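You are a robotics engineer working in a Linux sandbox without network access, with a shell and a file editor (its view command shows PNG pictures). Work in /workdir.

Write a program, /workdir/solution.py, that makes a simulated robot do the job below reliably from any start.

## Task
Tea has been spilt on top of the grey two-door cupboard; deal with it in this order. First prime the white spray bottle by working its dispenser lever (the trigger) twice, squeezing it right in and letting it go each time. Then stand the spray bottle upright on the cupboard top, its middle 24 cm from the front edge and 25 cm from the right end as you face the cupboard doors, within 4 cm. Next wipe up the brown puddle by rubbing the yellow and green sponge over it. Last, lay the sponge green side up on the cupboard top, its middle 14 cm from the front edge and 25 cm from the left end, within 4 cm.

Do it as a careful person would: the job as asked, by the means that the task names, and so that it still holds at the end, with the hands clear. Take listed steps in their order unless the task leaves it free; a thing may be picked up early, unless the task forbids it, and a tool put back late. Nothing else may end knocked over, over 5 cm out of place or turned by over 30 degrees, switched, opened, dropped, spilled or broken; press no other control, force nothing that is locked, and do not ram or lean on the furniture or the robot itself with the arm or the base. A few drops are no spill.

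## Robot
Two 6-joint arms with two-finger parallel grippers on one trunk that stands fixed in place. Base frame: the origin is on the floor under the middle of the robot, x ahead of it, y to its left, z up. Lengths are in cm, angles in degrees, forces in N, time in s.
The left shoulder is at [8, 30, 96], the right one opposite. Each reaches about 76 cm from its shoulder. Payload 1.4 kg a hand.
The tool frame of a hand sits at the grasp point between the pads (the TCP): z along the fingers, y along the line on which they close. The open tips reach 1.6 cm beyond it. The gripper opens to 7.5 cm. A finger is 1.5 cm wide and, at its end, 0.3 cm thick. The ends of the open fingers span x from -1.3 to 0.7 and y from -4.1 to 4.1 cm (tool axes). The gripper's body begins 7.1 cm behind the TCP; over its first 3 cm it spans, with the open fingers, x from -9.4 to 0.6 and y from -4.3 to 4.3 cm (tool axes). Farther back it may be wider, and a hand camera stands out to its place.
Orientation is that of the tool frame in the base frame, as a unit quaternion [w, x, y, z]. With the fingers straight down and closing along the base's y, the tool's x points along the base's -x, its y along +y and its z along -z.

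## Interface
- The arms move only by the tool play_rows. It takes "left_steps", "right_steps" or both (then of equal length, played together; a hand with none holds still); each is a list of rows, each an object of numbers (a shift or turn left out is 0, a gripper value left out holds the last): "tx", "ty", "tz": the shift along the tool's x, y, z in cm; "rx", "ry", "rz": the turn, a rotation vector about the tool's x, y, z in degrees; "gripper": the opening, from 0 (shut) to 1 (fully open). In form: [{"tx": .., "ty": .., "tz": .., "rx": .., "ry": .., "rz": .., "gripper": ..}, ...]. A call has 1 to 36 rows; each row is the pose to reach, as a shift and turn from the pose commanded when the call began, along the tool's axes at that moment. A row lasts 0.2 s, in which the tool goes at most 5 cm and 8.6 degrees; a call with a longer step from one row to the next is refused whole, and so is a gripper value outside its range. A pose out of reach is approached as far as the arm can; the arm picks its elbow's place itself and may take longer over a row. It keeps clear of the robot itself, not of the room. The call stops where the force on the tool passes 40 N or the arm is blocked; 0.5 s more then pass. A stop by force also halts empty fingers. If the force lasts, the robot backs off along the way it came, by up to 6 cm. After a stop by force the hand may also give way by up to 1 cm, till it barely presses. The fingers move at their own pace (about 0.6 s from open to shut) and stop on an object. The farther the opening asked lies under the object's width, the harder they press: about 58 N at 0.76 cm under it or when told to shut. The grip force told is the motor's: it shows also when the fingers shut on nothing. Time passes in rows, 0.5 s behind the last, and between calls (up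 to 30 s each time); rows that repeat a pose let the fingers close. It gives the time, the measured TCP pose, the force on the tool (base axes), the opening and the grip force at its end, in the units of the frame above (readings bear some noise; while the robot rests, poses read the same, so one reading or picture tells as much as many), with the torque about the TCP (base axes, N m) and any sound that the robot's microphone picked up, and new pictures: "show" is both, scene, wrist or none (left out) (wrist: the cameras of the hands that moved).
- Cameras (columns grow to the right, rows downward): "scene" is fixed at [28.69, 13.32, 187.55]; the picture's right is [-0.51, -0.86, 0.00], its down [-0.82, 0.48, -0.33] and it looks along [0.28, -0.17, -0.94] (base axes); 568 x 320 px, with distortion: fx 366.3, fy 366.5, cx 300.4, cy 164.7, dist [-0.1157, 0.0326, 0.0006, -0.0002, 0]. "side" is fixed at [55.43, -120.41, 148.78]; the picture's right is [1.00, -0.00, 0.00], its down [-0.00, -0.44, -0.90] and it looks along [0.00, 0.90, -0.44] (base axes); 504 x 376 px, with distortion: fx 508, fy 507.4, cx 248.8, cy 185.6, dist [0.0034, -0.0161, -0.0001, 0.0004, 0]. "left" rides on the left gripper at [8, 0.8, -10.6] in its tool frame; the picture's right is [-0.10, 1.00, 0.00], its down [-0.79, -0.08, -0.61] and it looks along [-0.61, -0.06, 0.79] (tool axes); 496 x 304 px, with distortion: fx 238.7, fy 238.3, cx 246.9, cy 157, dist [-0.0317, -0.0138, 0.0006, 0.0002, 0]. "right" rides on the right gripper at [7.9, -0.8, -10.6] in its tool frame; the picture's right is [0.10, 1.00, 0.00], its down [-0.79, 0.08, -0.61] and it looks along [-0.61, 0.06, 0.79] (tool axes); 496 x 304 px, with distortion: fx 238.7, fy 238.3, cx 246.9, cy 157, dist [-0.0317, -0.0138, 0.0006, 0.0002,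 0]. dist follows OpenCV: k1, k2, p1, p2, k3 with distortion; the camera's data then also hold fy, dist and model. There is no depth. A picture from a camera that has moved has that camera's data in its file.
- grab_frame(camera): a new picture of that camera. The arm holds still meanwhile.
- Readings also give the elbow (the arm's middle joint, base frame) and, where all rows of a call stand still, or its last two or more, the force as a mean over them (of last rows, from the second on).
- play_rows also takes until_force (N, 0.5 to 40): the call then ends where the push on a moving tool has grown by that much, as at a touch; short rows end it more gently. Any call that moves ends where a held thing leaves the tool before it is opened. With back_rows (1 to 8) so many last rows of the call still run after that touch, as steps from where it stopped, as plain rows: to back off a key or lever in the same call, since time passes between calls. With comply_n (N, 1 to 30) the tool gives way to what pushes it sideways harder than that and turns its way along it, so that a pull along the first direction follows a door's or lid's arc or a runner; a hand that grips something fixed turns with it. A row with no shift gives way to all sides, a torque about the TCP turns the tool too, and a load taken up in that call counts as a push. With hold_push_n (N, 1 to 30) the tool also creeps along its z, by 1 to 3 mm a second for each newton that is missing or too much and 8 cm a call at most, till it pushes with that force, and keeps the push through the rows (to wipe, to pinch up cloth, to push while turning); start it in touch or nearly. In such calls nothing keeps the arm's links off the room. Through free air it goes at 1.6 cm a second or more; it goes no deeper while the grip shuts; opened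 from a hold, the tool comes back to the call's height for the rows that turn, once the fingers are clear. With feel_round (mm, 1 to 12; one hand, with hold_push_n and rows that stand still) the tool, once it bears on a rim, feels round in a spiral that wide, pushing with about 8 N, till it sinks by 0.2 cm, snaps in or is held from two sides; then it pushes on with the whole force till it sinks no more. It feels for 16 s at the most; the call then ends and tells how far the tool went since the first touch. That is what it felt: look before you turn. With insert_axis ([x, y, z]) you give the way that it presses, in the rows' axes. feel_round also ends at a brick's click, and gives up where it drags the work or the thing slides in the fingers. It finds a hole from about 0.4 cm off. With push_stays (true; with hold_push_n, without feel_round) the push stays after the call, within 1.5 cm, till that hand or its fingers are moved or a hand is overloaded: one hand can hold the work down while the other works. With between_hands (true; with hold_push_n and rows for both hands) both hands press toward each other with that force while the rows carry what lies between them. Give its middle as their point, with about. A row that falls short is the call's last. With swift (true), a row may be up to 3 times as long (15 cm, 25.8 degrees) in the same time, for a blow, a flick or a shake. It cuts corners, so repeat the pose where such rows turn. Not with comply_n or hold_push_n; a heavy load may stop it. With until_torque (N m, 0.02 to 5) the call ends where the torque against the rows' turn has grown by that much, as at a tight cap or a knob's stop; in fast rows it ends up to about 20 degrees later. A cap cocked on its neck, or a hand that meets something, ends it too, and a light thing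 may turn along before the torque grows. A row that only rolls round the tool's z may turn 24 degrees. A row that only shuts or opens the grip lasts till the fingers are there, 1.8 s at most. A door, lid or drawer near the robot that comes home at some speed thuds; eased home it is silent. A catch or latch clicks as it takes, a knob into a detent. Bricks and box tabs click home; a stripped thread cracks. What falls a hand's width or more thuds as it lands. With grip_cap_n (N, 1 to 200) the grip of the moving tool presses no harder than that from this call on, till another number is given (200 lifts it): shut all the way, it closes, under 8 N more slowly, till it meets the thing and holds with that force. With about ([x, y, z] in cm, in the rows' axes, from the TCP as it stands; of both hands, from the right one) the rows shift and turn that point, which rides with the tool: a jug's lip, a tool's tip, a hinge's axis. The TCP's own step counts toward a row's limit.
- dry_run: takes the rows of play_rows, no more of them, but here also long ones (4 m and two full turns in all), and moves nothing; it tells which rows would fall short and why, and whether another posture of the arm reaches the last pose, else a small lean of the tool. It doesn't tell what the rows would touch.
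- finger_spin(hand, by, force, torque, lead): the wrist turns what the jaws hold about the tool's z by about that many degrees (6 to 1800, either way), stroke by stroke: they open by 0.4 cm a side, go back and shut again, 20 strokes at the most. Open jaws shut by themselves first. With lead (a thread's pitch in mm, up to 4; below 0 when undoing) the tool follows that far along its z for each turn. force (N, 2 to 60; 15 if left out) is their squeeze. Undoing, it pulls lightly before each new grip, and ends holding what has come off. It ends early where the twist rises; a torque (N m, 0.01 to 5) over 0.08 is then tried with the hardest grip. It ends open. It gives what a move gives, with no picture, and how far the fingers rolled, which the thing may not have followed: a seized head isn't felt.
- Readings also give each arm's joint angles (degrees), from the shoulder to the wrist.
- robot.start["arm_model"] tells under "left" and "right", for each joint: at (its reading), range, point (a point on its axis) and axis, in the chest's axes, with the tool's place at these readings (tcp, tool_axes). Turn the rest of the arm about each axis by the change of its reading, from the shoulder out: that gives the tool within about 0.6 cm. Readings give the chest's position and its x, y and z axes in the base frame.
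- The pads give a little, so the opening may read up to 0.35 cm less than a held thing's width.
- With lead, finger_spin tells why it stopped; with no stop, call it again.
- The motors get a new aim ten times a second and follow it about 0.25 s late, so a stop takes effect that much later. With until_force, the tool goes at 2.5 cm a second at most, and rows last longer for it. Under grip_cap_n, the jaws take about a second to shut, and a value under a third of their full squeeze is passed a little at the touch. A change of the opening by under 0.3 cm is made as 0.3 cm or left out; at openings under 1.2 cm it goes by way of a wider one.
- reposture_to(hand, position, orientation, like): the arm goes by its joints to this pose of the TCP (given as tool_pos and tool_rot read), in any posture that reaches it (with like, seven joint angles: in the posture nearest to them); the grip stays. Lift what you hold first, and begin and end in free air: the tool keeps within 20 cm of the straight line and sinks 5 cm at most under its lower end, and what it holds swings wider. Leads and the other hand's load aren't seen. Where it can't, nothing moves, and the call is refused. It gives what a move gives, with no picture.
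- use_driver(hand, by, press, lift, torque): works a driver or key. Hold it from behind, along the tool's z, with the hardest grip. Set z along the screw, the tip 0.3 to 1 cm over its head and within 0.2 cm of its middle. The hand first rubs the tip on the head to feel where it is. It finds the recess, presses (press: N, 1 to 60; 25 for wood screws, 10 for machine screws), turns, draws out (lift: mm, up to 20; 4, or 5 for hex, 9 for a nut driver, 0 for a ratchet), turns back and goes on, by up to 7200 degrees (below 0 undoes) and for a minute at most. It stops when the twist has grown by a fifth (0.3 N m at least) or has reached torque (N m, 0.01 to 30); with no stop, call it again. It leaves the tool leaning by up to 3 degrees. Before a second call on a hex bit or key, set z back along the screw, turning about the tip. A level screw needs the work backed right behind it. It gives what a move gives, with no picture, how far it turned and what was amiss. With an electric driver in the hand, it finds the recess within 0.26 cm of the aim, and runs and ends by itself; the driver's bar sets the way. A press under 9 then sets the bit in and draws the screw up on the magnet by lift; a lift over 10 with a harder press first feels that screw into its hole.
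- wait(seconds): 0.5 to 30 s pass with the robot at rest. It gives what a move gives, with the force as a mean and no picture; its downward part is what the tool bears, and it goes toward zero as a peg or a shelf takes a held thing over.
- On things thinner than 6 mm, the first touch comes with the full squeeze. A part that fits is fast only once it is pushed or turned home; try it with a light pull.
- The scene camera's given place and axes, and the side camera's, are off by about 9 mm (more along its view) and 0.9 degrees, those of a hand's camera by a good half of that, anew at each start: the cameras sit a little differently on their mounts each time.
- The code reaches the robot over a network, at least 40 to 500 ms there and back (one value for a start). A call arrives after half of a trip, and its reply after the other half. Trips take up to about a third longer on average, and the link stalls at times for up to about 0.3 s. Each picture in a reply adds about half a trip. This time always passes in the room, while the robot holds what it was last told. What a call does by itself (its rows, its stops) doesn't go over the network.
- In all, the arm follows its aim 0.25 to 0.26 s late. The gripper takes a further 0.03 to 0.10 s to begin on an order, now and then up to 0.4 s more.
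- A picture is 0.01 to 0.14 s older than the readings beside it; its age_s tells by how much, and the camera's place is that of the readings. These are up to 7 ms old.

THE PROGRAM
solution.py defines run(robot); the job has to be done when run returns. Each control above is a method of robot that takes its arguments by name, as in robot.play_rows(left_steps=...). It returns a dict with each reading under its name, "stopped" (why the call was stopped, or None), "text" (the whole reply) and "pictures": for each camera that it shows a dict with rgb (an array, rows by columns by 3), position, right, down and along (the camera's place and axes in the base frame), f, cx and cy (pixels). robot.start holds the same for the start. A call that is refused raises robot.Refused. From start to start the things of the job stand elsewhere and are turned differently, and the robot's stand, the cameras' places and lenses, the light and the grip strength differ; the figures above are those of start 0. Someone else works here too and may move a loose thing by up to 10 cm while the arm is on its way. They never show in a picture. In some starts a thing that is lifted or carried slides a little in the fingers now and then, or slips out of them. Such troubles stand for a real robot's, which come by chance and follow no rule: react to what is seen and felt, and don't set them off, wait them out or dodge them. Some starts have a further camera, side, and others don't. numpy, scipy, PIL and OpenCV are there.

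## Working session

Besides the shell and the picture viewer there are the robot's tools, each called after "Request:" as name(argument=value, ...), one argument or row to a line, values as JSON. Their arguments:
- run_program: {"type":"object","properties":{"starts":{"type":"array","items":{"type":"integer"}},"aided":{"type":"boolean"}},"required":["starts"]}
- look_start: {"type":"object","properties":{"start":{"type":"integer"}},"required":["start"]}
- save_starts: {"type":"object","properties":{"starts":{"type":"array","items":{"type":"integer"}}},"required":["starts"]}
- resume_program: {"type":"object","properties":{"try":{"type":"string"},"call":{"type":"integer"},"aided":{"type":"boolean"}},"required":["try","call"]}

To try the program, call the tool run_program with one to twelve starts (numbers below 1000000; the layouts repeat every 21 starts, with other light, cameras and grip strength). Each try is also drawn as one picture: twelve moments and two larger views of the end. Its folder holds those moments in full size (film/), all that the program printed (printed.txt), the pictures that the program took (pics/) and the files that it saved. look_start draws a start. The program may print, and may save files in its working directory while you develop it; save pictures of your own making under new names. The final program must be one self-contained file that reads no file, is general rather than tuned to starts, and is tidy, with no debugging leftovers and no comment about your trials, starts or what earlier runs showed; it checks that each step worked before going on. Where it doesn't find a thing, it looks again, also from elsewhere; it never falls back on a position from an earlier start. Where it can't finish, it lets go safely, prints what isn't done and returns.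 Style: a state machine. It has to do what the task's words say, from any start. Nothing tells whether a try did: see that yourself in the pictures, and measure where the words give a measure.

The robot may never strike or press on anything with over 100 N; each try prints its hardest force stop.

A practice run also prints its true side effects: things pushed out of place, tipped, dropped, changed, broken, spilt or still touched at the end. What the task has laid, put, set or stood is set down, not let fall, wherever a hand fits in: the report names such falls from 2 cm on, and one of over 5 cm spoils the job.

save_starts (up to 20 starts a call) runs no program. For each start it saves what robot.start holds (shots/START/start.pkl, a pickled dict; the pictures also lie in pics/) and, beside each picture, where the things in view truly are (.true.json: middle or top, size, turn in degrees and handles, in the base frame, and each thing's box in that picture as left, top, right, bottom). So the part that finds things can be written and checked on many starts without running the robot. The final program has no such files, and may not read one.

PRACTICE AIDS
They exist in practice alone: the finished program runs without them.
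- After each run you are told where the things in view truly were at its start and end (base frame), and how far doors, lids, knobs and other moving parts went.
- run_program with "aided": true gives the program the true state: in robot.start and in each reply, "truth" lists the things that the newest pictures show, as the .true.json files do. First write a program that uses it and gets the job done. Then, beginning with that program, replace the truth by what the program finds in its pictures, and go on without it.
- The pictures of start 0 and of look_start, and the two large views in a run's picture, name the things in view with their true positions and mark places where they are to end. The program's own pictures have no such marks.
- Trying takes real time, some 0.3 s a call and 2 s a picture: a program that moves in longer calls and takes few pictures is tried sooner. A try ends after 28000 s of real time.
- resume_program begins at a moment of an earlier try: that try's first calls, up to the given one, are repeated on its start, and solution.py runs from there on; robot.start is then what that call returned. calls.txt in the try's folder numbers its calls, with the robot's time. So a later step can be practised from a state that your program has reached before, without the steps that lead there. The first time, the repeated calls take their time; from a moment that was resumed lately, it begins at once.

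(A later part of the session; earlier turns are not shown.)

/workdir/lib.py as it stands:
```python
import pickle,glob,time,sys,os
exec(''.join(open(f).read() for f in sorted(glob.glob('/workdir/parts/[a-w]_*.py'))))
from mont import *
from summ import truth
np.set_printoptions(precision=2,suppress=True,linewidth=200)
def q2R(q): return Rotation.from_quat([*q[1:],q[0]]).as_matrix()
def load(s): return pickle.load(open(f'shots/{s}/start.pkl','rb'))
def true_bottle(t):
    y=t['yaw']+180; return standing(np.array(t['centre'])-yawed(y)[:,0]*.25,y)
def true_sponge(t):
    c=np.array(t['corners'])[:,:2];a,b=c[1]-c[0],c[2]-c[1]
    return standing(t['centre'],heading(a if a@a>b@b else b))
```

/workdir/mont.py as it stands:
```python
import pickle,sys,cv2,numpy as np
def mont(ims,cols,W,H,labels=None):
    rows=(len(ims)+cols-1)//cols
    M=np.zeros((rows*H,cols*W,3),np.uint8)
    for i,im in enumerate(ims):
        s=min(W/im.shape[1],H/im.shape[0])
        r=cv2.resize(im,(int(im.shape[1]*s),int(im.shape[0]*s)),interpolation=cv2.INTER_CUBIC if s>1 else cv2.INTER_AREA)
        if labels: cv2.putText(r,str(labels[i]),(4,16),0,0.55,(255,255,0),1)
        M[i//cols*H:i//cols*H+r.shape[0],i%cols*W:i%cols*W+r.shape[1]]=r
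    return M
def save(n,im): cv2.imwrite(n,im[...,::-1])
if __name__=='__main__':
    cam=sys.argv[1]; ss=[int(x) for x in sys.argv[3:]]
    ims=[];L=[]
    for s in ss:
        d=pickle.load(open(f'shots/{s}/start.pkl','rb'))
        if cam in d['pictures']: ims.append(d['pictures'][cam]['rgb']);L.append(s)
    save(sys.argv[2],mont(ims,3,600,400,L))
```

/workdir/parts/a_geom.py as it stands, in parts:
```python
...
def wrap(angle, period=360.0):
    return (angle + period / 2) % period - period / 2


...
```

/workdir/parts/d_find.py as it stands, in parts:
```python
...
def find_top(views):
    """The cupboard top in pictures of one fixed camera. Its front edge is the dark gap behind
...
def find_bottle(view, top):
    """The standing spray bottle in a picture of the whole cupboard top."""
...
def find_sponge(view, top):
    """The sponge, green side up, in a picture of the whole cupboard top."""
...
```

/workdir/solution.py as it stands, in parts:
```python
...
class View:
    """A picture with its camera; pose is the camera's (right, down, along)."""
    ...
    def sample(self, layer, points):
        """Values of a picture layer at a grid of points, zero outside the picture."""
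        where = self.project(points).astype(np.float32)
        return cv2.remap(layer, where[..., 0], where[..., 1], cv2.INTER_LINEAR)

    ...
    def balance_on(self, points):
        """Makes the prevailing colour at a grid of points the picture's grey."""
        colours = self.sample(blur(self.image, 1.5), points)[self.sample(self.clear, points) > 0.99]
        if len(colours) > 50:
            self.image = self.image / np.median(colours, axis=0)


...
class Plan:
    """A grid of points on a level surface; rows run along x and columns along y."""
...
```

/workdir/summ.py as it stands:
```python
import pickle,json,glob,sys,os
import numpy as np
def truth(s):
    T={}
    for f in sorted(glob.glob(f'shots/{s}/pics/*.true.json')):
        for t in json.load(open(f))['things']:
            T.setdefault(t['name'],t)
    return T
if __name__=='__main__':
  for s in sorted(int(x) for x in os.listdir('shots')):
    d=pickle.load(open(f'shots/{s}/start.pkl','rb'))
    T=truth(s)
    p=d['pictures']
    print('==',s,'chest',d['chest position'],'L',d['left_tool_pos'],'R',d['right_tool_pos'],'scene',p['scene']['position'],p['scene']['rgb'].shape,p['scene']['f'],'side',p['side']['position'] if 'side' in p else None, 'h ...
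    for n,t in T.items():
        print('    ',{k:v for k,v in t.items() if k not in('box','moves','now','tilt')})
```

Request:
run_program(
  starts=[20,105,106,108,110,111,112,113,114,116,117,122],
)

```text
start 20: the program ran to its end; ended at 305 s after 207 calls; force stops 0; side effects: none; picture: runs/025_start20/film.png
truly, at the start (base frame, cm): spray bottle trigger middle [58.0, 20.7, 102.5], turned to -0.0 degrees (shut 0.0, open 20.0); spray bottle middle [59.5, 17.3, 93.5], turned -66.0 degrees; supply cupboard top top [74.8, 0.0, 80.0], turned -90.0 degrees; sponge middle [58.3, -25.9, 81.6]; mug middle [83.0, -33.0, 84.7], turned 180.0 degrees
truly, at the end (base frame, cm): spray bottle trigger middle [78.9, -10.3, 102.5], turned to -0.0 degrees (shut 0.0, open 20.0); spray bottle middle [79.0, -13.9, 93.5], turned -88.0 degrees; supply cupboard top top [74.8, 0.0, 80.0], turned -90.0 degrees; sponge middle [69.7, 14.1, 81.6]
truly, parts that move: spray bottle trigger turns from 0 (shut) to 20 (open) degrees: -0 at the start, -0 to 20 on the way, -0 at the end; right supply cupboard door turns from 0 (shut) to 108 (open) degrees: 0 at the start, 0 to 0 on the way, 0 at the end; left supply cupboard door turns from 0 (shut) to 108 (open) degrees: 0 at the start, 0 to 0 on the way, 0 at the end

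start 105: the program ran to its end; ended at 285 s after 183 calls; force stops 0; side effects: none; picture: runs/025_start105/film.png
truly, at the start (base frame, cm): spray bottle trigger middle [62.1, 21.5, 102.5], turned to -0.0 degrees (shut 0.0, open 20.0); spray bottle middle [60.2, 18.3, 93.5], turned -121.0 degrees; supply cupboard top top [69.8, 0.0, 80.0], turned -90.0 degrees; sponge middle [60.3, -21.6, 81.6]; mug middle [78.0, -33.0, 84.7], turned 180.0 degrees; filled water bottle middle [82.8, 35.0, 91.0], turned -180.0 degrees
truly, at the end (base frame, cm): spray bottle trigger middle [77.2, -17.3, 102.5], turned to -0.0 degrees (shut 0.0, open 20.0); spray bottle middle [73.7, -16.1, 93.5], turned 162.0 degrees; supply cupboard top top [69.8, 0.0, 80.0], turned -90.0 degrees; sponge middle [64.7, 14.4, 81.6]; bottle cap middle [82.8, 35.0, 101.6], turned 180.0 degrees; mug middle [78.0, -33.0, 84.7], turned 180.0 degrees; filled water bottle middle [82.8, 35.0, 91.0], turned -180.0 degrees
truly, parts that move: spray bottle trigger turns from 0 (shut) to 20 (open) degrees: -0 at the start, -0 to 20 on the way, -0 at the end; right supply cupboard door turns from 0 (shut) to 108 (open) degrees: 0 at the start, 0 to 0 on the way, 0 at the end; left supply cupboard door turns from 0 (shut) to 108 (open) degrees: 0 at the start, 0 to 0 on the way, 0 at the end

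start 106: the program ran to its end; ended at 331 s after 203 calls; force stops 0; side effects: none; picture: runs/025_start106/film.png
truly, at the start (base frame, cm): spray bottle trigger middle [61.7, 13.6, 102.5], turned to -0.0 degrees (shut 0.0, open 20.0); spray bottle middle [64.9, 15.4, 93.5], turned 28.0 degrees; supply cupboard top top [74.8, 0.0, 80.0], turned -90.0 degrees; sponge middle [63.3, -24.2, 81.6]; mug middle [83.0, -33.0, 84.7], turned 180.0 degrees
truly, at the end (base frame, cm): spray bottle trigger middle [75.4, -15.7, 102.5], turned to -0.0 degrees (shut 0.0, open 20.0); spray bottle middle [78.9, -14.5, 93.5], turned 18.0 degrees; supply cupboard top top [74.8, 0.0, 80.0], turned -90.0 degrees; sponge middle [69.4, 14.8, 81.6]
truly, parts that move: spray bottle trigger turns from 0 (shut) to 20 (open) degrees: -0 at the start, -0 to 20 on the way, -0 at the end; right supply cupboard door turns from 0 (shut) to 108 (open) degrees: 0 at the start, 0 to 0 on the way, 0 at the end; left supply cupboard door turns from 0 (shut) to 108 (open) degrees: 0 at the start, 0 to 0 on the way, 0 at the end

start 108: the program ran to its end; ended at 333 s after 190 calls; force stops 0; side effects: none; picture: runs/025_start108/film.png
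truly, at the start (base frame, cm): spray bottle trigger middle [58.3, 17.2, 102.5], turned to -0.0 degrees (shut 0.0, open 20.0); spray bottle middle [59.2, 13.6, 93.5], turned -74.0 degrees; supply cupboard top top [69.8, -5.0, 80.0], turned -90.0 degrees; sponge middle [56.6, -22.0, 81.6]; mug middle [78.0, -38.0, 84.7], turned 180.0 degrees; filled water bottle middle [82.8, 30.0, 91.0], turned -180.0 degrees
truly, at the end (base frame, cm): spray bottle trigger middle [75.0, -17.7, 102.5], turned to -0.0 degrees (shut 0.0, open 20.0); spray bottle middle [74.8, -21.3, 93.5], turned -92.0 degrees; supply cupboard top top [69.8, -5.0, 80.0], turned -90.0 degrees; sponge middle [64.4, 9.6, 81.6]; bottle cap middle [82.8, 30.0, 101.6], turned 180.0 degrees
truly, parts that move: spray bottle trigger turns from 0 (shut) to 20 (open) degrees: -0 at the start, -0 to 20 on the way, -0 at the end; right supply cupboard door turns from 0 (shut) to 108 (open) degrees: 0 at the start, 0 to 0 on the way, 0 at the end; left supply cupboard door turns from 0 (shut) to 108 (open) degrees: 0 at the start, 0 to 0 on the way, 0 at the end

start 110: the program ran to its end; ended at 255 s after 186 calls; force stops 0; side effects: none; picture: runs/025_start110/film.png
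truly, at the start (base frame, cm): spray bottle trigger middle [54.9, 9.7, 102.5], turned to -0.0 degrees (shut 0.0, open 20.0); spray bottle middle [55.8, 6.1, 93.5], turned -76.0 degrees; supply cupboard top top [69.8, -10.0, 80.0], turned -90.0 degrees; sponge middle [59.9, -23.2, 81.6]; mug middle [78.0, -43.0, 84.7], turned 180.0 degrees; filled water bottle middle [82.8, 25.0, 91.0], turned -180.0 degrees
truly, at the end (base frame, cm): spray bottle trigger middle [75.4, -20.6, 102.5], turned to -0.0 degrees (shut 0.0, open 20.0); spray bottle middle [74.6, -24.2, 93.5], turned -102.0 degrees; supply cupboard top top [69.8, -10.0, 80.0], turned -90.0 degrees; sponge middle [63.6, 4.2, 81.6]; bottle cap middle [82.8, 25.0, 101.6], turned 180.0 degrees
truly, parts that move: spray bottle trigger turns from 0 (shut) to 20 (open) degrees: -0 at the start, -0 to 20 on the way, -0 at the end; right supply cupboard door turns from 0 (shut) to 108 (open) degrees: 0 at the start, 0 to 0 on the way, 0 at the end; left supply cupboard door turns from 0 (shut) to 108 (open) degrees: 0 at the start, 0 to 0 on the way, 0 at the end

start 111: the program ran to its end; ended at 250 s after 170 calls; force stops 0; side effects: none; picture: runs/025_start111/film.png
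truly, at the start (base frame, cm): spray bottle trigger middle [61.8, 11.6, 102.5], turned to -0.0 degrees (shut 0.0, open 20.0); spray bottle middle [59.3, 9.0, 93.5], turned -135.0 degrees; supply cupboard top top [69.8, -5.0, 80.0], turned -90.0 degrees; sponge middle [57.4, -28.4, 81.6]; mug middle [78.0, -38.0, 84.7], turned 180.0 degrees; filled water bottle middle [82.8, 30.0, 91.0], turned -180.0 degrees
truly, at the end (base frame, cm): spray bottle trigger middle [78.2, -19.7, 102.5], turned to -0.0 degrees (shut 0.0, open 20.0); spray bottle middle [74.5, -19.6, 93.5], turned 178.0 degrees; supply cupboard top top [69.8, -5.0, 80.0], turned -90.0 degrees; sponge middle [64.0, 9.3, 81.6]; bottle cap middle [82.8, 30.0, 101.6], turned 180.0 degrees
truly, parts that move: spray bottle trigger turns from 0 (shut) to 20 (open) degrees: -0 at the start, -0 to 20 on the way, -0 at the end; right supply cupboard door turns from 0 (shut) to 108 (open) degrees: 0 at the start, 0 to 0 on the way, 0 at the end; left supply cupboard door turns from 0 (shut) to 108 (open) degrees: 0 at the start, 0 to 0 on the way, 0 at the end

start 112: the program ran to its end; ended at 308 s after 192 calls; force stops 0; side effects: none; picture: runs/025_start112/film.png
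truly, at the start (base frame, cm): spray bottle trigger middle [57.9, 7.4, 102.5], turned to -0.0 degrees (shut 0.0, open 20.0); spray bottle middle [59.0, 10.9, 93.5], turned 72.0 degrees; supply cupboard top top [69.8, -5.0, 80.0], turned -90.0 degrees; sponge middle [61.1, -19.8, 81.6]; mug middle [78.0, -38.0, 84.7], turned 180.0 degrees; filled water bottle middle [82.8, 30.0, 91.0], turned -180.0 degrees
truly, at the end (base frame, cm): spray bottle trigger middle [70.4, -20.5, 102.5], turned to -0.0 degrees (shut 0.0, open 20.0); spray bottle middle [74.1, -20.4, 93.5], turned 1.0 degrees; supply cupboard top top [69.8, -5.0, 80.0], turned -90.0 degrees; sponge middle [64.4, 10.1, 81.6]; bottle cap middle [82.8, 30.0, 101.6], turned 180.0 degrees
truly, parts that move: spray bottle trigger turns from 0 (shut) to 20 (open) degrees: -0 at the start, -0 to 20 on the way, -0 at the end; right supply cupboard door turns from 0 (shut) to 108 (open) degrees: 0 at the start, 0 to 0 on the way, 0 at the end; left supply cupboard door turns from 0 (shut) to 108 (open) degrees: 0 at the start, 0 to 0 on the way, 0 at the end

start 113: the program ran to its end; ended at 308 s after 237 calls; force stops 0; side effects: none; picture: runs/025_start113/film.png
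truly, at the start (base frame, cm): spray bottle trigger middle [50.9, 18.1, 102.5], turned to -0.0 degrees (shut 0.0, open 20.0); spray bottle middle [54.4, 16.9, 93.5], turned -20.0 degrees; supply cupboard top top [69.8, 0.0, 80.0], turned -90.0 degrees; sponge middle [60.2, -22.3, 81.6]; mug middle [78.0, -33.0, 84.7], turned 180.0 degrees; filled water bottle middle [82.8, 35.0, 91.0], turned -180.0 degrees
truly, at the end (base frame, cm): spray bottle trigger middle [72.4, -11.7, 102.5], turned to -0.0 degrees (shut 0.0, open 20.0); spray bottle middle [73.9, -15.0, 93.5], turned -66.0 degrees; supply cupboard top top [69.8, 0.0, 80.0], turned -90.0 degrees; sponge middle [64.6, 14.4, 81.6]; bottle cap middle [82.8, 35.0, 101.6], turned 180.0 degrees
truly, parts that move: spray bottle trigger turns from 0 (shut) to 20 (open) degrees: -0 at the start, -0 to 20 on the way, -0 at the end; right supply cupboard door turns from 0 (shut) to 108 (open) degrees: 0 at the start, 0 to 0 on the way, 0 at the end; left supply cupboard door turns from 0 (shut) to 108 (open) degrees: 0 at the start, 0 to 0 on the way, 0 at the end

start 114: the program ran to its end; ended at 329 s after 201 calls; force stops 0; side effects: none; picture: runs/025_start114/film.png
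truly, at the start (base frame, cm): spray bottle middle [60.3, 13.3, 93.5], turned -98.0 degrees; supply cupboard top top [69.8, -5.0, 80.0], turned -90.0 degrees; sponge middle [60.1, -25.7, 81.6]; mug middle [78.0, -38.0, 84.7], turned 180.0 degrees; filled water bottle middle [82.8, 30.0, 91.0], turned -180.0 degrees
truly, at the end (base frame, cm): spray bottle trigger middle [73.5, -16.0, 102.5], turned to -0.0 degrees (shut 0.0, open 20.0); spray bottle middle [73.6, -19.7, 93.5], turned -88.0 degrees; supply cupboard top top [69.8, -5.0, 80.0], turned -90.0 degrees; sponge middle [64.6, 9.0, 81.6]; bottle cap middle [82.8, 30.0, 101.6], turned 180.0 degrees; mug middle [78.0, -38.0, 84.7], turned 180.0 degrees
truly, parts that move: spray bottle trigger turns from 0 (shut) to 20 (open) degrees: -0 at the start, -0 to 20 on the way, -0 at the end; right supply cupboard door turns from 0 (shut) to 108 (open) degrees: 0 at the start, 0 to 0 on the way, 0 at the end; left supply cupboard door turns from 0 (shut) to 108 (open) degrees: 0 at the start, 0 to 0 on the way, 0 at the end

start 116: the program ran to its end; ended at 293 s after 190 calls; force stops 0; side effects: none; picture: runs/025_start116/film.png
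truly, at the start (base frame, cm): spray bottle trigger middle [65.5, 10.1, 102.5], turned to -0.0 degrees (shut 0.0, open 20.0); spray bottle middle [63.4, 13.1, 93.5], turned 124.0 degrees; supply cupboard top top [69.8, 0.0, 80.0], turned -90.0 degrees; sponge middle [58.4, -26.0, 81.6]; mug middle [78.0, -33.0, 84.7], turned 180.0 degrees; filled water bottle middle [82.8, 35.0, 91.0], turned -180.0 degrees
truly, at the end (base frame, cm): spray bottle trigger middle [75.2, -19.0, 102.5], turned to -0.0 degrees (shut 0.0, open 20.0); spray bottle middle [75.2, -15.3, 93.5], turned 90.0 degrees; supply cupboard top top [69.8, 0.0, 80.0], turned -90.0 degrees; sponge middle [64.3, 14.1, 81.6]; bottle cap middle [82.8, 35.0, 101.6], turned 180.0 degrees; filled water bottle middle [82.8, 35.0, 91.0], turned -180.0 degrees
truly, parts that move: spray bottle trigger turns from 0 (shut) to 20 (open) degrees: -0 at the start, -0 to 20 on the way, -0 at the end; right supply cupboard door turns from 0 (shut) to 108 (open) degrees: 0 at the start, 0 to 0 on the way, 0 at the end; left supply cupboard door turns from 0 (shut) to 108 (open) degrees: 0 at the start, 0 to 0 on the way, 0 at the end

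start 117: the program ran to its end; ended at 239 s after 188 calls; force stops 0; side effects: none; picture: runs/025_start117/film.png
truly, at the start (base frame, cm): spray bottle trigger middle [63.5, 11.1, 102.5], turned to -0.0 degrees (shut 0.0, open 20.0); spray bottle middle [60.5, 8.9, 93.5], turned -145.0 degrees; supply cupboard top top [69.8, -5.0, 80.0], turned -90.0 degrees; sponge middle [59.3, -24.0, 81.6]; mug middle [78.0, -38.0, 84.7], turned 180.0 degrees; filled water bottle middle [82.8, 30.0, 91.0], turned -180.0 degrees
truly, at the end (base frame, cm): spray bottle trigger middle [78.5, -20.1, 102.5], turned to -0.0 degrees (shut 0.0, open 20.0); spray bottle middle [75.0, -21.3, 93.5], turned -161.0 degrees; supply cupboard top top [69.8, -5.0, 80.0], turned -90.0 degrees; sponge middle [64.5, 9.3, 81.6]; bottle cap middle [82.8, 30.0, 101.6], turned 180.0 degrees
truly, parts that move: spray bottle trigger turns from 0 (shut) to 20 (open) degrees: -0 at the start, -0 to 20 on the way, -0 at the end; right supply cupboard door turns from 0 (shut) to 108 (open) degrees: 0 at the start, 0 to 0 on the way, 0 at the end; left supply cupboard door turns from 0 (shut) to 108 (open) degrees: 0 at the start, 0 to 0 on the way, 0 at the end

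start 122: the program ran to its end; ended at 337 s after 242 calls; force stops 0; side effects: none; picture: runs/025_start122/film.png
truly, at the start (base frame, cm): spray bottle trigger middle [64.6, 9.8, 102.5], turned to -0.0 degrees (shut 0.0, open 20.0); spray bottle middle [60.9, 9.1, 93.5], turned -170.0 degrees; supply cupboard top top [74.8, -5.0, 80.0], turned -90.0 degrees; sponge middle [63.1, -25.9, 81.6]
truly, at the end (base frame, cm): spray bottle trigger middle [79.9, -24.2, 102.5], turned to -0.0 degrees (shut 0.0, open 20.0); spray bottle middle [79.4, -20.6, 93.5], turned 99.0 degrees; supply cupboard top top [74.8, -5.0, 80.0], turned -90.0 degrees; sponge middle [69.5, 8.5, 81.6]
truly, parts that move: spray bottle trigger turns from 0 (shut) to 20 (open) degrees: -0 at the start, -0 to 20 on the way, -0 at the end; right supply cupboard door turns from 0 (shut) to 108 (open) degrees: 0 at the start, 0 to 0 on the way, 0 at the end; left supply cupboard door turns from 0 (shut) to 108 (open) degrees: 0 at the start, 0 to 0 on the way, 0 at the end
```

```bash
cd /workdir && cp solution.py final_025.py; ls runs/025_start20/pics | tail -4; cat runs/025_start20/pics/000_scene.json | head -c 500; cat runs/025*/printed.txt | head; cat > ends.py <<'E'
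# last scene picture of each run, warped to a plan of the top
from lib import *
import json
from PIL import Image
ims=[];lab=[]
for d in sorted(glob.glob('runs/%s_*'%sys.argv[1])):
    f=sorted(glob.glob(d+'/pics/*_scene.png'))[-1];p=json.load(open(f[:-3]+'json'));p['rgb']=np.array(Image.open(f).convert('RGB'))
    v=View(p);v.balance_on(Plan((55, -35), (90, 35), cell=1.0).points)
    im=v.sample(v.image,Plan((48,-33),(88,27),cell=.24).points)[::-1,::-1]
    ims.append(np.clip(im*140,0,255).astype(np.uint8));lab.append(d.split('start')[1])
save('v/l.png',mont(ims,4,250,167,lab))
E
python ends.py 025
```

```text
237_scene.json
237_scene.png
238_scene.json
238_scene.png
{"position": [56.43, -56.72, 177.92], "right": [0.999, -0.0456, 0.0], "down": [-0.0393, -0.8602, -0.5084], "along": [0.0232, 0.5079, -0.8611], "f": 327.3, "cx": 300.4, "cy": 164.7, "fy": 327.5, "dist": [-0.1157, 0.0326, 0.0006, -0.0002, 0], "model": "radial", "age_s": 0.042}
```

View /workdir/v/l.png

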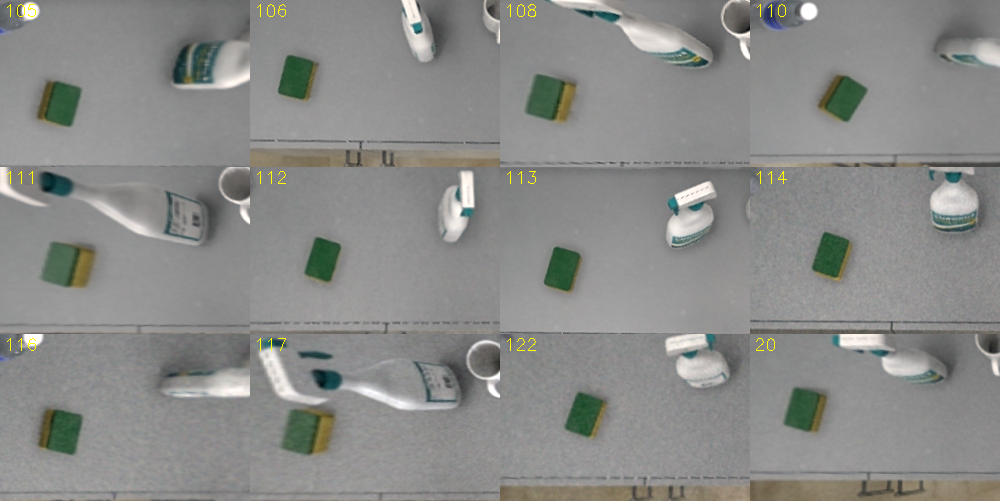

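```bash
cd /workdir && cat > seq.py <<'E'
from lib import *
import json
from PIL import Image
for d in sys.argv[1:]:
    top=None;last=None;o=''
    for f in sorted(glob.glob('runs/'+d+'/pics/*_scene.png'))[1:]:
        p=json.load(open(f[:-3]+'json'));p['rgb']=np.array(Image.open(f).convert('RGB'))
        v=View(p);v.balance_on(Plan((55, -35), (90, 35), cell=1.0).points);top=top or find_top([v])
        s=' '.join(k+('(%.0f %.0f y%.0f)'%(*x.p[:2],wrap(x.yaw,m)) if x else '-') for k,x,m in (('B',find_bottle(v,top),360),('S',find_sponge(v,top),180)))
        n=int(os.path.basename(f)[:3])
        if last is None or n>last+2: o+='%d:%s  '%(n,s)
        last=n
    print(d,o)
E
python seq.py 025_start113 025_start122
```

```text
025_start113 6:B(53 15 y165) S(58 -25 y66)  64:B(53 14 y165) S(58 -25 y66)  109:B(53 15 y165) S(58 -25 y66)  124:B(53 15 y165) S(58 -25 y66)  159:B(72 -18 y112) S(58 -25 y66)  175:B(72 -18 y112) S(59 -24 y70)  232:B(72 -18 y112) S(57 -3 y-5)  243:B(72 -18 y112) S-  267:B(72 -18 y112) S(63 11 y-17)  
025_start122 6:B(60 7 y10) S(62 -29 y10)  19:B(60 7 y10) S(62 -29 y10)  33:B(60 7 y11) S(62 -29 y10)  60:B(61 5 y-33) S(62 -29 y10)  95:B(61 5 y-31) S(62 -29 y9)  117:B(61 5 y-31) S(62 -29 y10)  152:B(78 -22 y-78) S(62 -29 y9)  171:B(78 -22 y-78) S(63 -29 y13)  226:B(78 -22 y-79) S(62 -4 y-1)  248:B(78 -22 y-79) S-  273:B(78 -22 y-79) S(68 6 y-21)  
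```

```bash
cd /workdir && cmp solution.py final_025.py && echo same && wc -l solution.py && python -m py_compile solution.py && grep -nE "open\(|imwrite|imread|pickle|truth|print\(|np\.load|np\.save" solution.py; cat parts/i_job.py
```

```text
same
1548 solution.py
1527:        print(f"Stopped because {reason}. Not done: {undone or 'the last check'}.")
# ---------------------------------------------------------------- the job

STROKES = 2
TRIGGER_IN = (4.0, 5.4)  # the fingers' opening with the trigger right in
GOALS = {SPRAY: (24.0, 25.0), PAD: (14.0, TOP_LENGTH - 25.0)}  # from the front, from the right
WELL_PLACED, JUST_PLACED = 2.3, 3.5
MOST_RUBS = 4
MOST_VISITS = 9


class State(Enum):
    PREPARE = auto()
    PRIME = auto()
    STAND_BOTTLE = auto()
    FIND_TEA = auto()
    WIPE = auto()
    LAY_SPONGE = auto()
    REVIEW = auto()
    DONE = auto()
    GIVEN_UP = auto()


class Job:
    """The state machine. Each state has a method of its name that gives the next state."""

    def __init__(self, robot):
        self.robot = robot
        self.scene = Scene(robot)
        self.hands = Hands(robot, self.scene)
        self.strokes = self.rubs = 0
        self.wiped = False
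        self.deliveries = Counter()

    def prepare(self):
        for arm in self.hands.arms.values():
            self.hands.park(arm)
            for azimuth in (0, 20, -20, 35):
                if azimuth:
                    arm.move(Pose(PARKED[arm.hand].p, aim(-azimuth * SIDES[arm.hand])))
                if arm.calibrate():
                    break
        for camera in sorted(self.scene.views):
            self.scene.look(camera)
            self.scene.top = find_top(self.scene.views[camera])
            if self.scene.top:
                self.note_tea()
                return State.PRIME
        raise Setback("the cupboard top is not to be seen")

    def prime(self):
        if self.strokes == STROKES:
            return State.STAND_BOTTLE
        hold = self.hands.choose_hold(SPRAY, dict.fromkeys(TRIGGER_HOLDS, 0.0))
        arm = self.hands.arms[hold.hand]
        place = self.hands.approach(SPRAY, hold)
        self.hands.step(arm, (place @ hold.tool).shifted(TRIGGER_RISE * UP))
        while self.strokes < STROKES:
            clicked = "click" in arm.grip(0.0)
            held_in = TRIGGER_IN[0] < arm.width < TRIGGER_IN[1]
            arm.grip(FULL_OPENING)
            self.strokes += clicked or held_in
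            if not held_in:
                raise Setback("the fingers do not sit well on the trigger")
        self.hands.park(arm)
        return State.STAND_BOTTLE

    def stand_bottle(self):
        if self.at_goal(SPRAY):
            return State.FIND_TEA
        site = self.goal(SPRAY) + drum(6.0, 0.0, SPONGE_HEIGHT)
        if self.scene.survey(PAD) and self.scene.obstacles(SPRAY).room(site) < 1:
            self.hands.set_aside(PAD, [(0.0, spot) for spot in self.scene.free_places(PAD, [site])])
        else:
            self.deliver(SPRAY)
        return State.STAND_BOTTLE

    def find_tea(self):
        self.note_tea()
        views = self.hands.other_views(*PAD.lookout)
        while not len(self.scene.stain):
            view = next(views, None)
            if view is None:
                raise Setback("the tea is not to be seen")
            self.note_tea(view)
        return State.WIPE

    def wipe(self):
        stain = self.scene.stain
        beyond = {hold: max(hold.shortfall(stain), 2.0) for hold in SPONGE_HOLDS}
        least = min(beyond.values())
        if self.hands.thing and self.hands.hold.shortfall(stain) > max(least + 1.0, 4.0):
            self.hands.put_down()
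        if self.hands.thing is None:
            uses = {hold: 2 * cost for hold, cost in beyond.items() if cost < least + 1.1}
            self.hands.pick_up(PAD, self.hands.choose_hold(PAD, uses))
        self.hands.rub(self.scene.stain)
        self.rubs += 1
        wet, view = Obstacles([self.scene.stain]), self.hands.inspect(self.scene.stain.mean(axis=0))
        left = [patch for patch in self.scene.tea(view) if wet.room(patch) < 7]
        self.scene.stain = np.vstack([np.empty((0, 3)), *left])
        self.wiped = not left
        return State.LAY_SPONGE if self.wiped or self.rubs >= MOST_RUBS else State.WIPE

    def lay_sponge(self):
        if self.hands.thing is None and self.at_goal(PAD):
            return State.REVIEW
        self.deliver(PAD)
        return State.LAY_SPONGE

    def review(self):
        if not self.at_goal(SPRAY):
            self.deliver(SPRAY)
            return State.LAY_SPONGE
        if not self.wiped:
            self.report("some tea does not come off")
        return State.DONE

    def goal(self, thing):
        return self.scene.top.place(*GOALS[thing])

    def deliver(self, thing):
        self.deliveries[thing] += 1
        self.hands.deliver(thing, lambda: self.goal(thing))

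    def at_goal(self, thing):
        place = self.hands.locate(thing)
        miss = gap(self.scene.sightings.get(thing, place).p, self.goal(thing))
        return miss < (WELL_PLACED if self.deliveries[thing] < 3 else JUST_PLACED)

    def note_tea(self, view=None):
        for thing in (SPRAY, PAD) if view is None else ():
            self.scene.survey(thing)
        puddles = [patch for patch in self.scene.tea(view or self.scene.look()) if len(patch) > 130]
        self.scene.stain = np.vstack([self.scene.stain, *puddles[:1]])

    def let_go(self):
        """Sets down what is held and takes both hands clear."""
        for _ in range(3):
            try:
                if self.hands.thing:
                    self.hands.put_down()
                for arm in self.hands.arms.values():
                    if arm.width < SPRAY.opening - 0.3:
                        arm.grip(FULL_OPENING)
                    self.hands.park(arm)
                return
            except (Setback, self.robot.Refused):
                continue

    def report(self, reason):
        def placed(thing):
            place = self.scene.places.get(thing)
            return place and gap(place.p, self.goal(thing)) < JUST_PLACED

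        steps = {"priming the spray bottle": self.strokes >= STROKES,
                 "standing the spray bottle in its place": placed(SPRAY),
                 "wiping up the tea": self.wiped,
                 "laying the sponge in its place": placed(PAD)}
        undone = ", ".join(step for step, done in steps.items() if not done)
        print(f"Stopped because {reason}. Not done: {undone or 'the last check'}.")

    def run(self):
        state, visits, reason = State.PREPARE, Counter(), ""
        while state not in (State.DONE, State.GIVEN_UP):
            visits[state] += 1
            if visits[state] > MOST_VISITS:
                self.let_go()
                self.report(reason)
                state = State.GIVEN_UP
                continue
            try:
                state, reason = getattr(self, state.name.lower())(), "a step did not succeed"
            except (Setback, self.robot.Refused) as setback:
                reason = str(setback)
                self.let_go()
                if visits[state] % 3 == 0:
                    self.scene.sightings.clear()


def run(robot):
    Job(robot).run()
```

```bash
cd /workdir && ls parts && grep -nE "#" solution.py | head -100; cat ends.py
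```

```text
a_geom.py
b_view.py
c_models.py
d_find.py
e_arm.py
f_plan.py
g_scene.py
h_hands.py
i_job.py
x_base.py
24:# ---------------------------------------------------------------- geometry
96:# ---------------------------------------------------------------- pictures
194:# ---------------------------------------------------------------- shapes of the things
231:# The bottle's frame: origin in the middle of its foot, x towards the nozzle.
255:# The sponge's frame: origin in the middle of its underside, x along its length.
359:# ---------------------------------------------------------------- finding things
596:# ---------------------------------------------------------------- the arms
605:STIFFNESS = np.array([8000.0, 8000.0, 10000.0, 1000.0, 1000.0, 1000.0])  # N cm a radian
606:FRICTION = np.radians([0.21, 0.47, 0.49, 0.47, 0.29, 0.3])  # how far a joint trails its aim
793:# ---------------------------------------------------------------- ways to hold the things
795:# Points on the surfaces of the things and of an open hand, to judge the room between them.
849:# From the side, low enough to pass under the head; the fingers then rise to collar and trigger.
854:# Under the collar, from the sides on which the fingers miss the trigger and the head's tail.
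858:# Across the sponge's width, from either end.
862:# Shut fingertips beside one end of the sponge, to swing it about its other end.
999:# ---------------------------------------------------------------- what is known of the scene
1079:# ---------------------------------------------------------------- handling things
1368:# ---------------------------------------------------------------- the job
1371:TRIGGER_IN = (4.0, 5.4)  # the fingers' opening with the trigger right in
1372:GOALS = {SPRAY: (24.0, 25.0), PAD: (14.0, TOP_LENGTH - 25.0)}  # from the front, from the right
# last scene picture of each run, warped to a plan of the top
from lib import *
import json
from PIL import Image
ims=[];lab=[]
for d in sorted(glob.glob('runs/%s_*'%sys.argv[1])):
    f=sorted(glob.glob(d+'/pics/*_scene.png'))[-1];p=json.load(open(f[:-3]+'json'));p['rgb']=np.array(Image.open(f).convert('RGB'))
    v=View(p);v.balance_on(Plan((55, -35), (90, 35), cell=1.0).points)
    im=v.sample(v.image,Plan((48,-33),(88,27),cell=.24).points)[::-1,::-1]
    ims.append(np.clip(im*140,0,255).astype(np.uint8));lab.append(d.split('start')[1])
save('v/l.png',mont(ims,4,250,167,lab))
```

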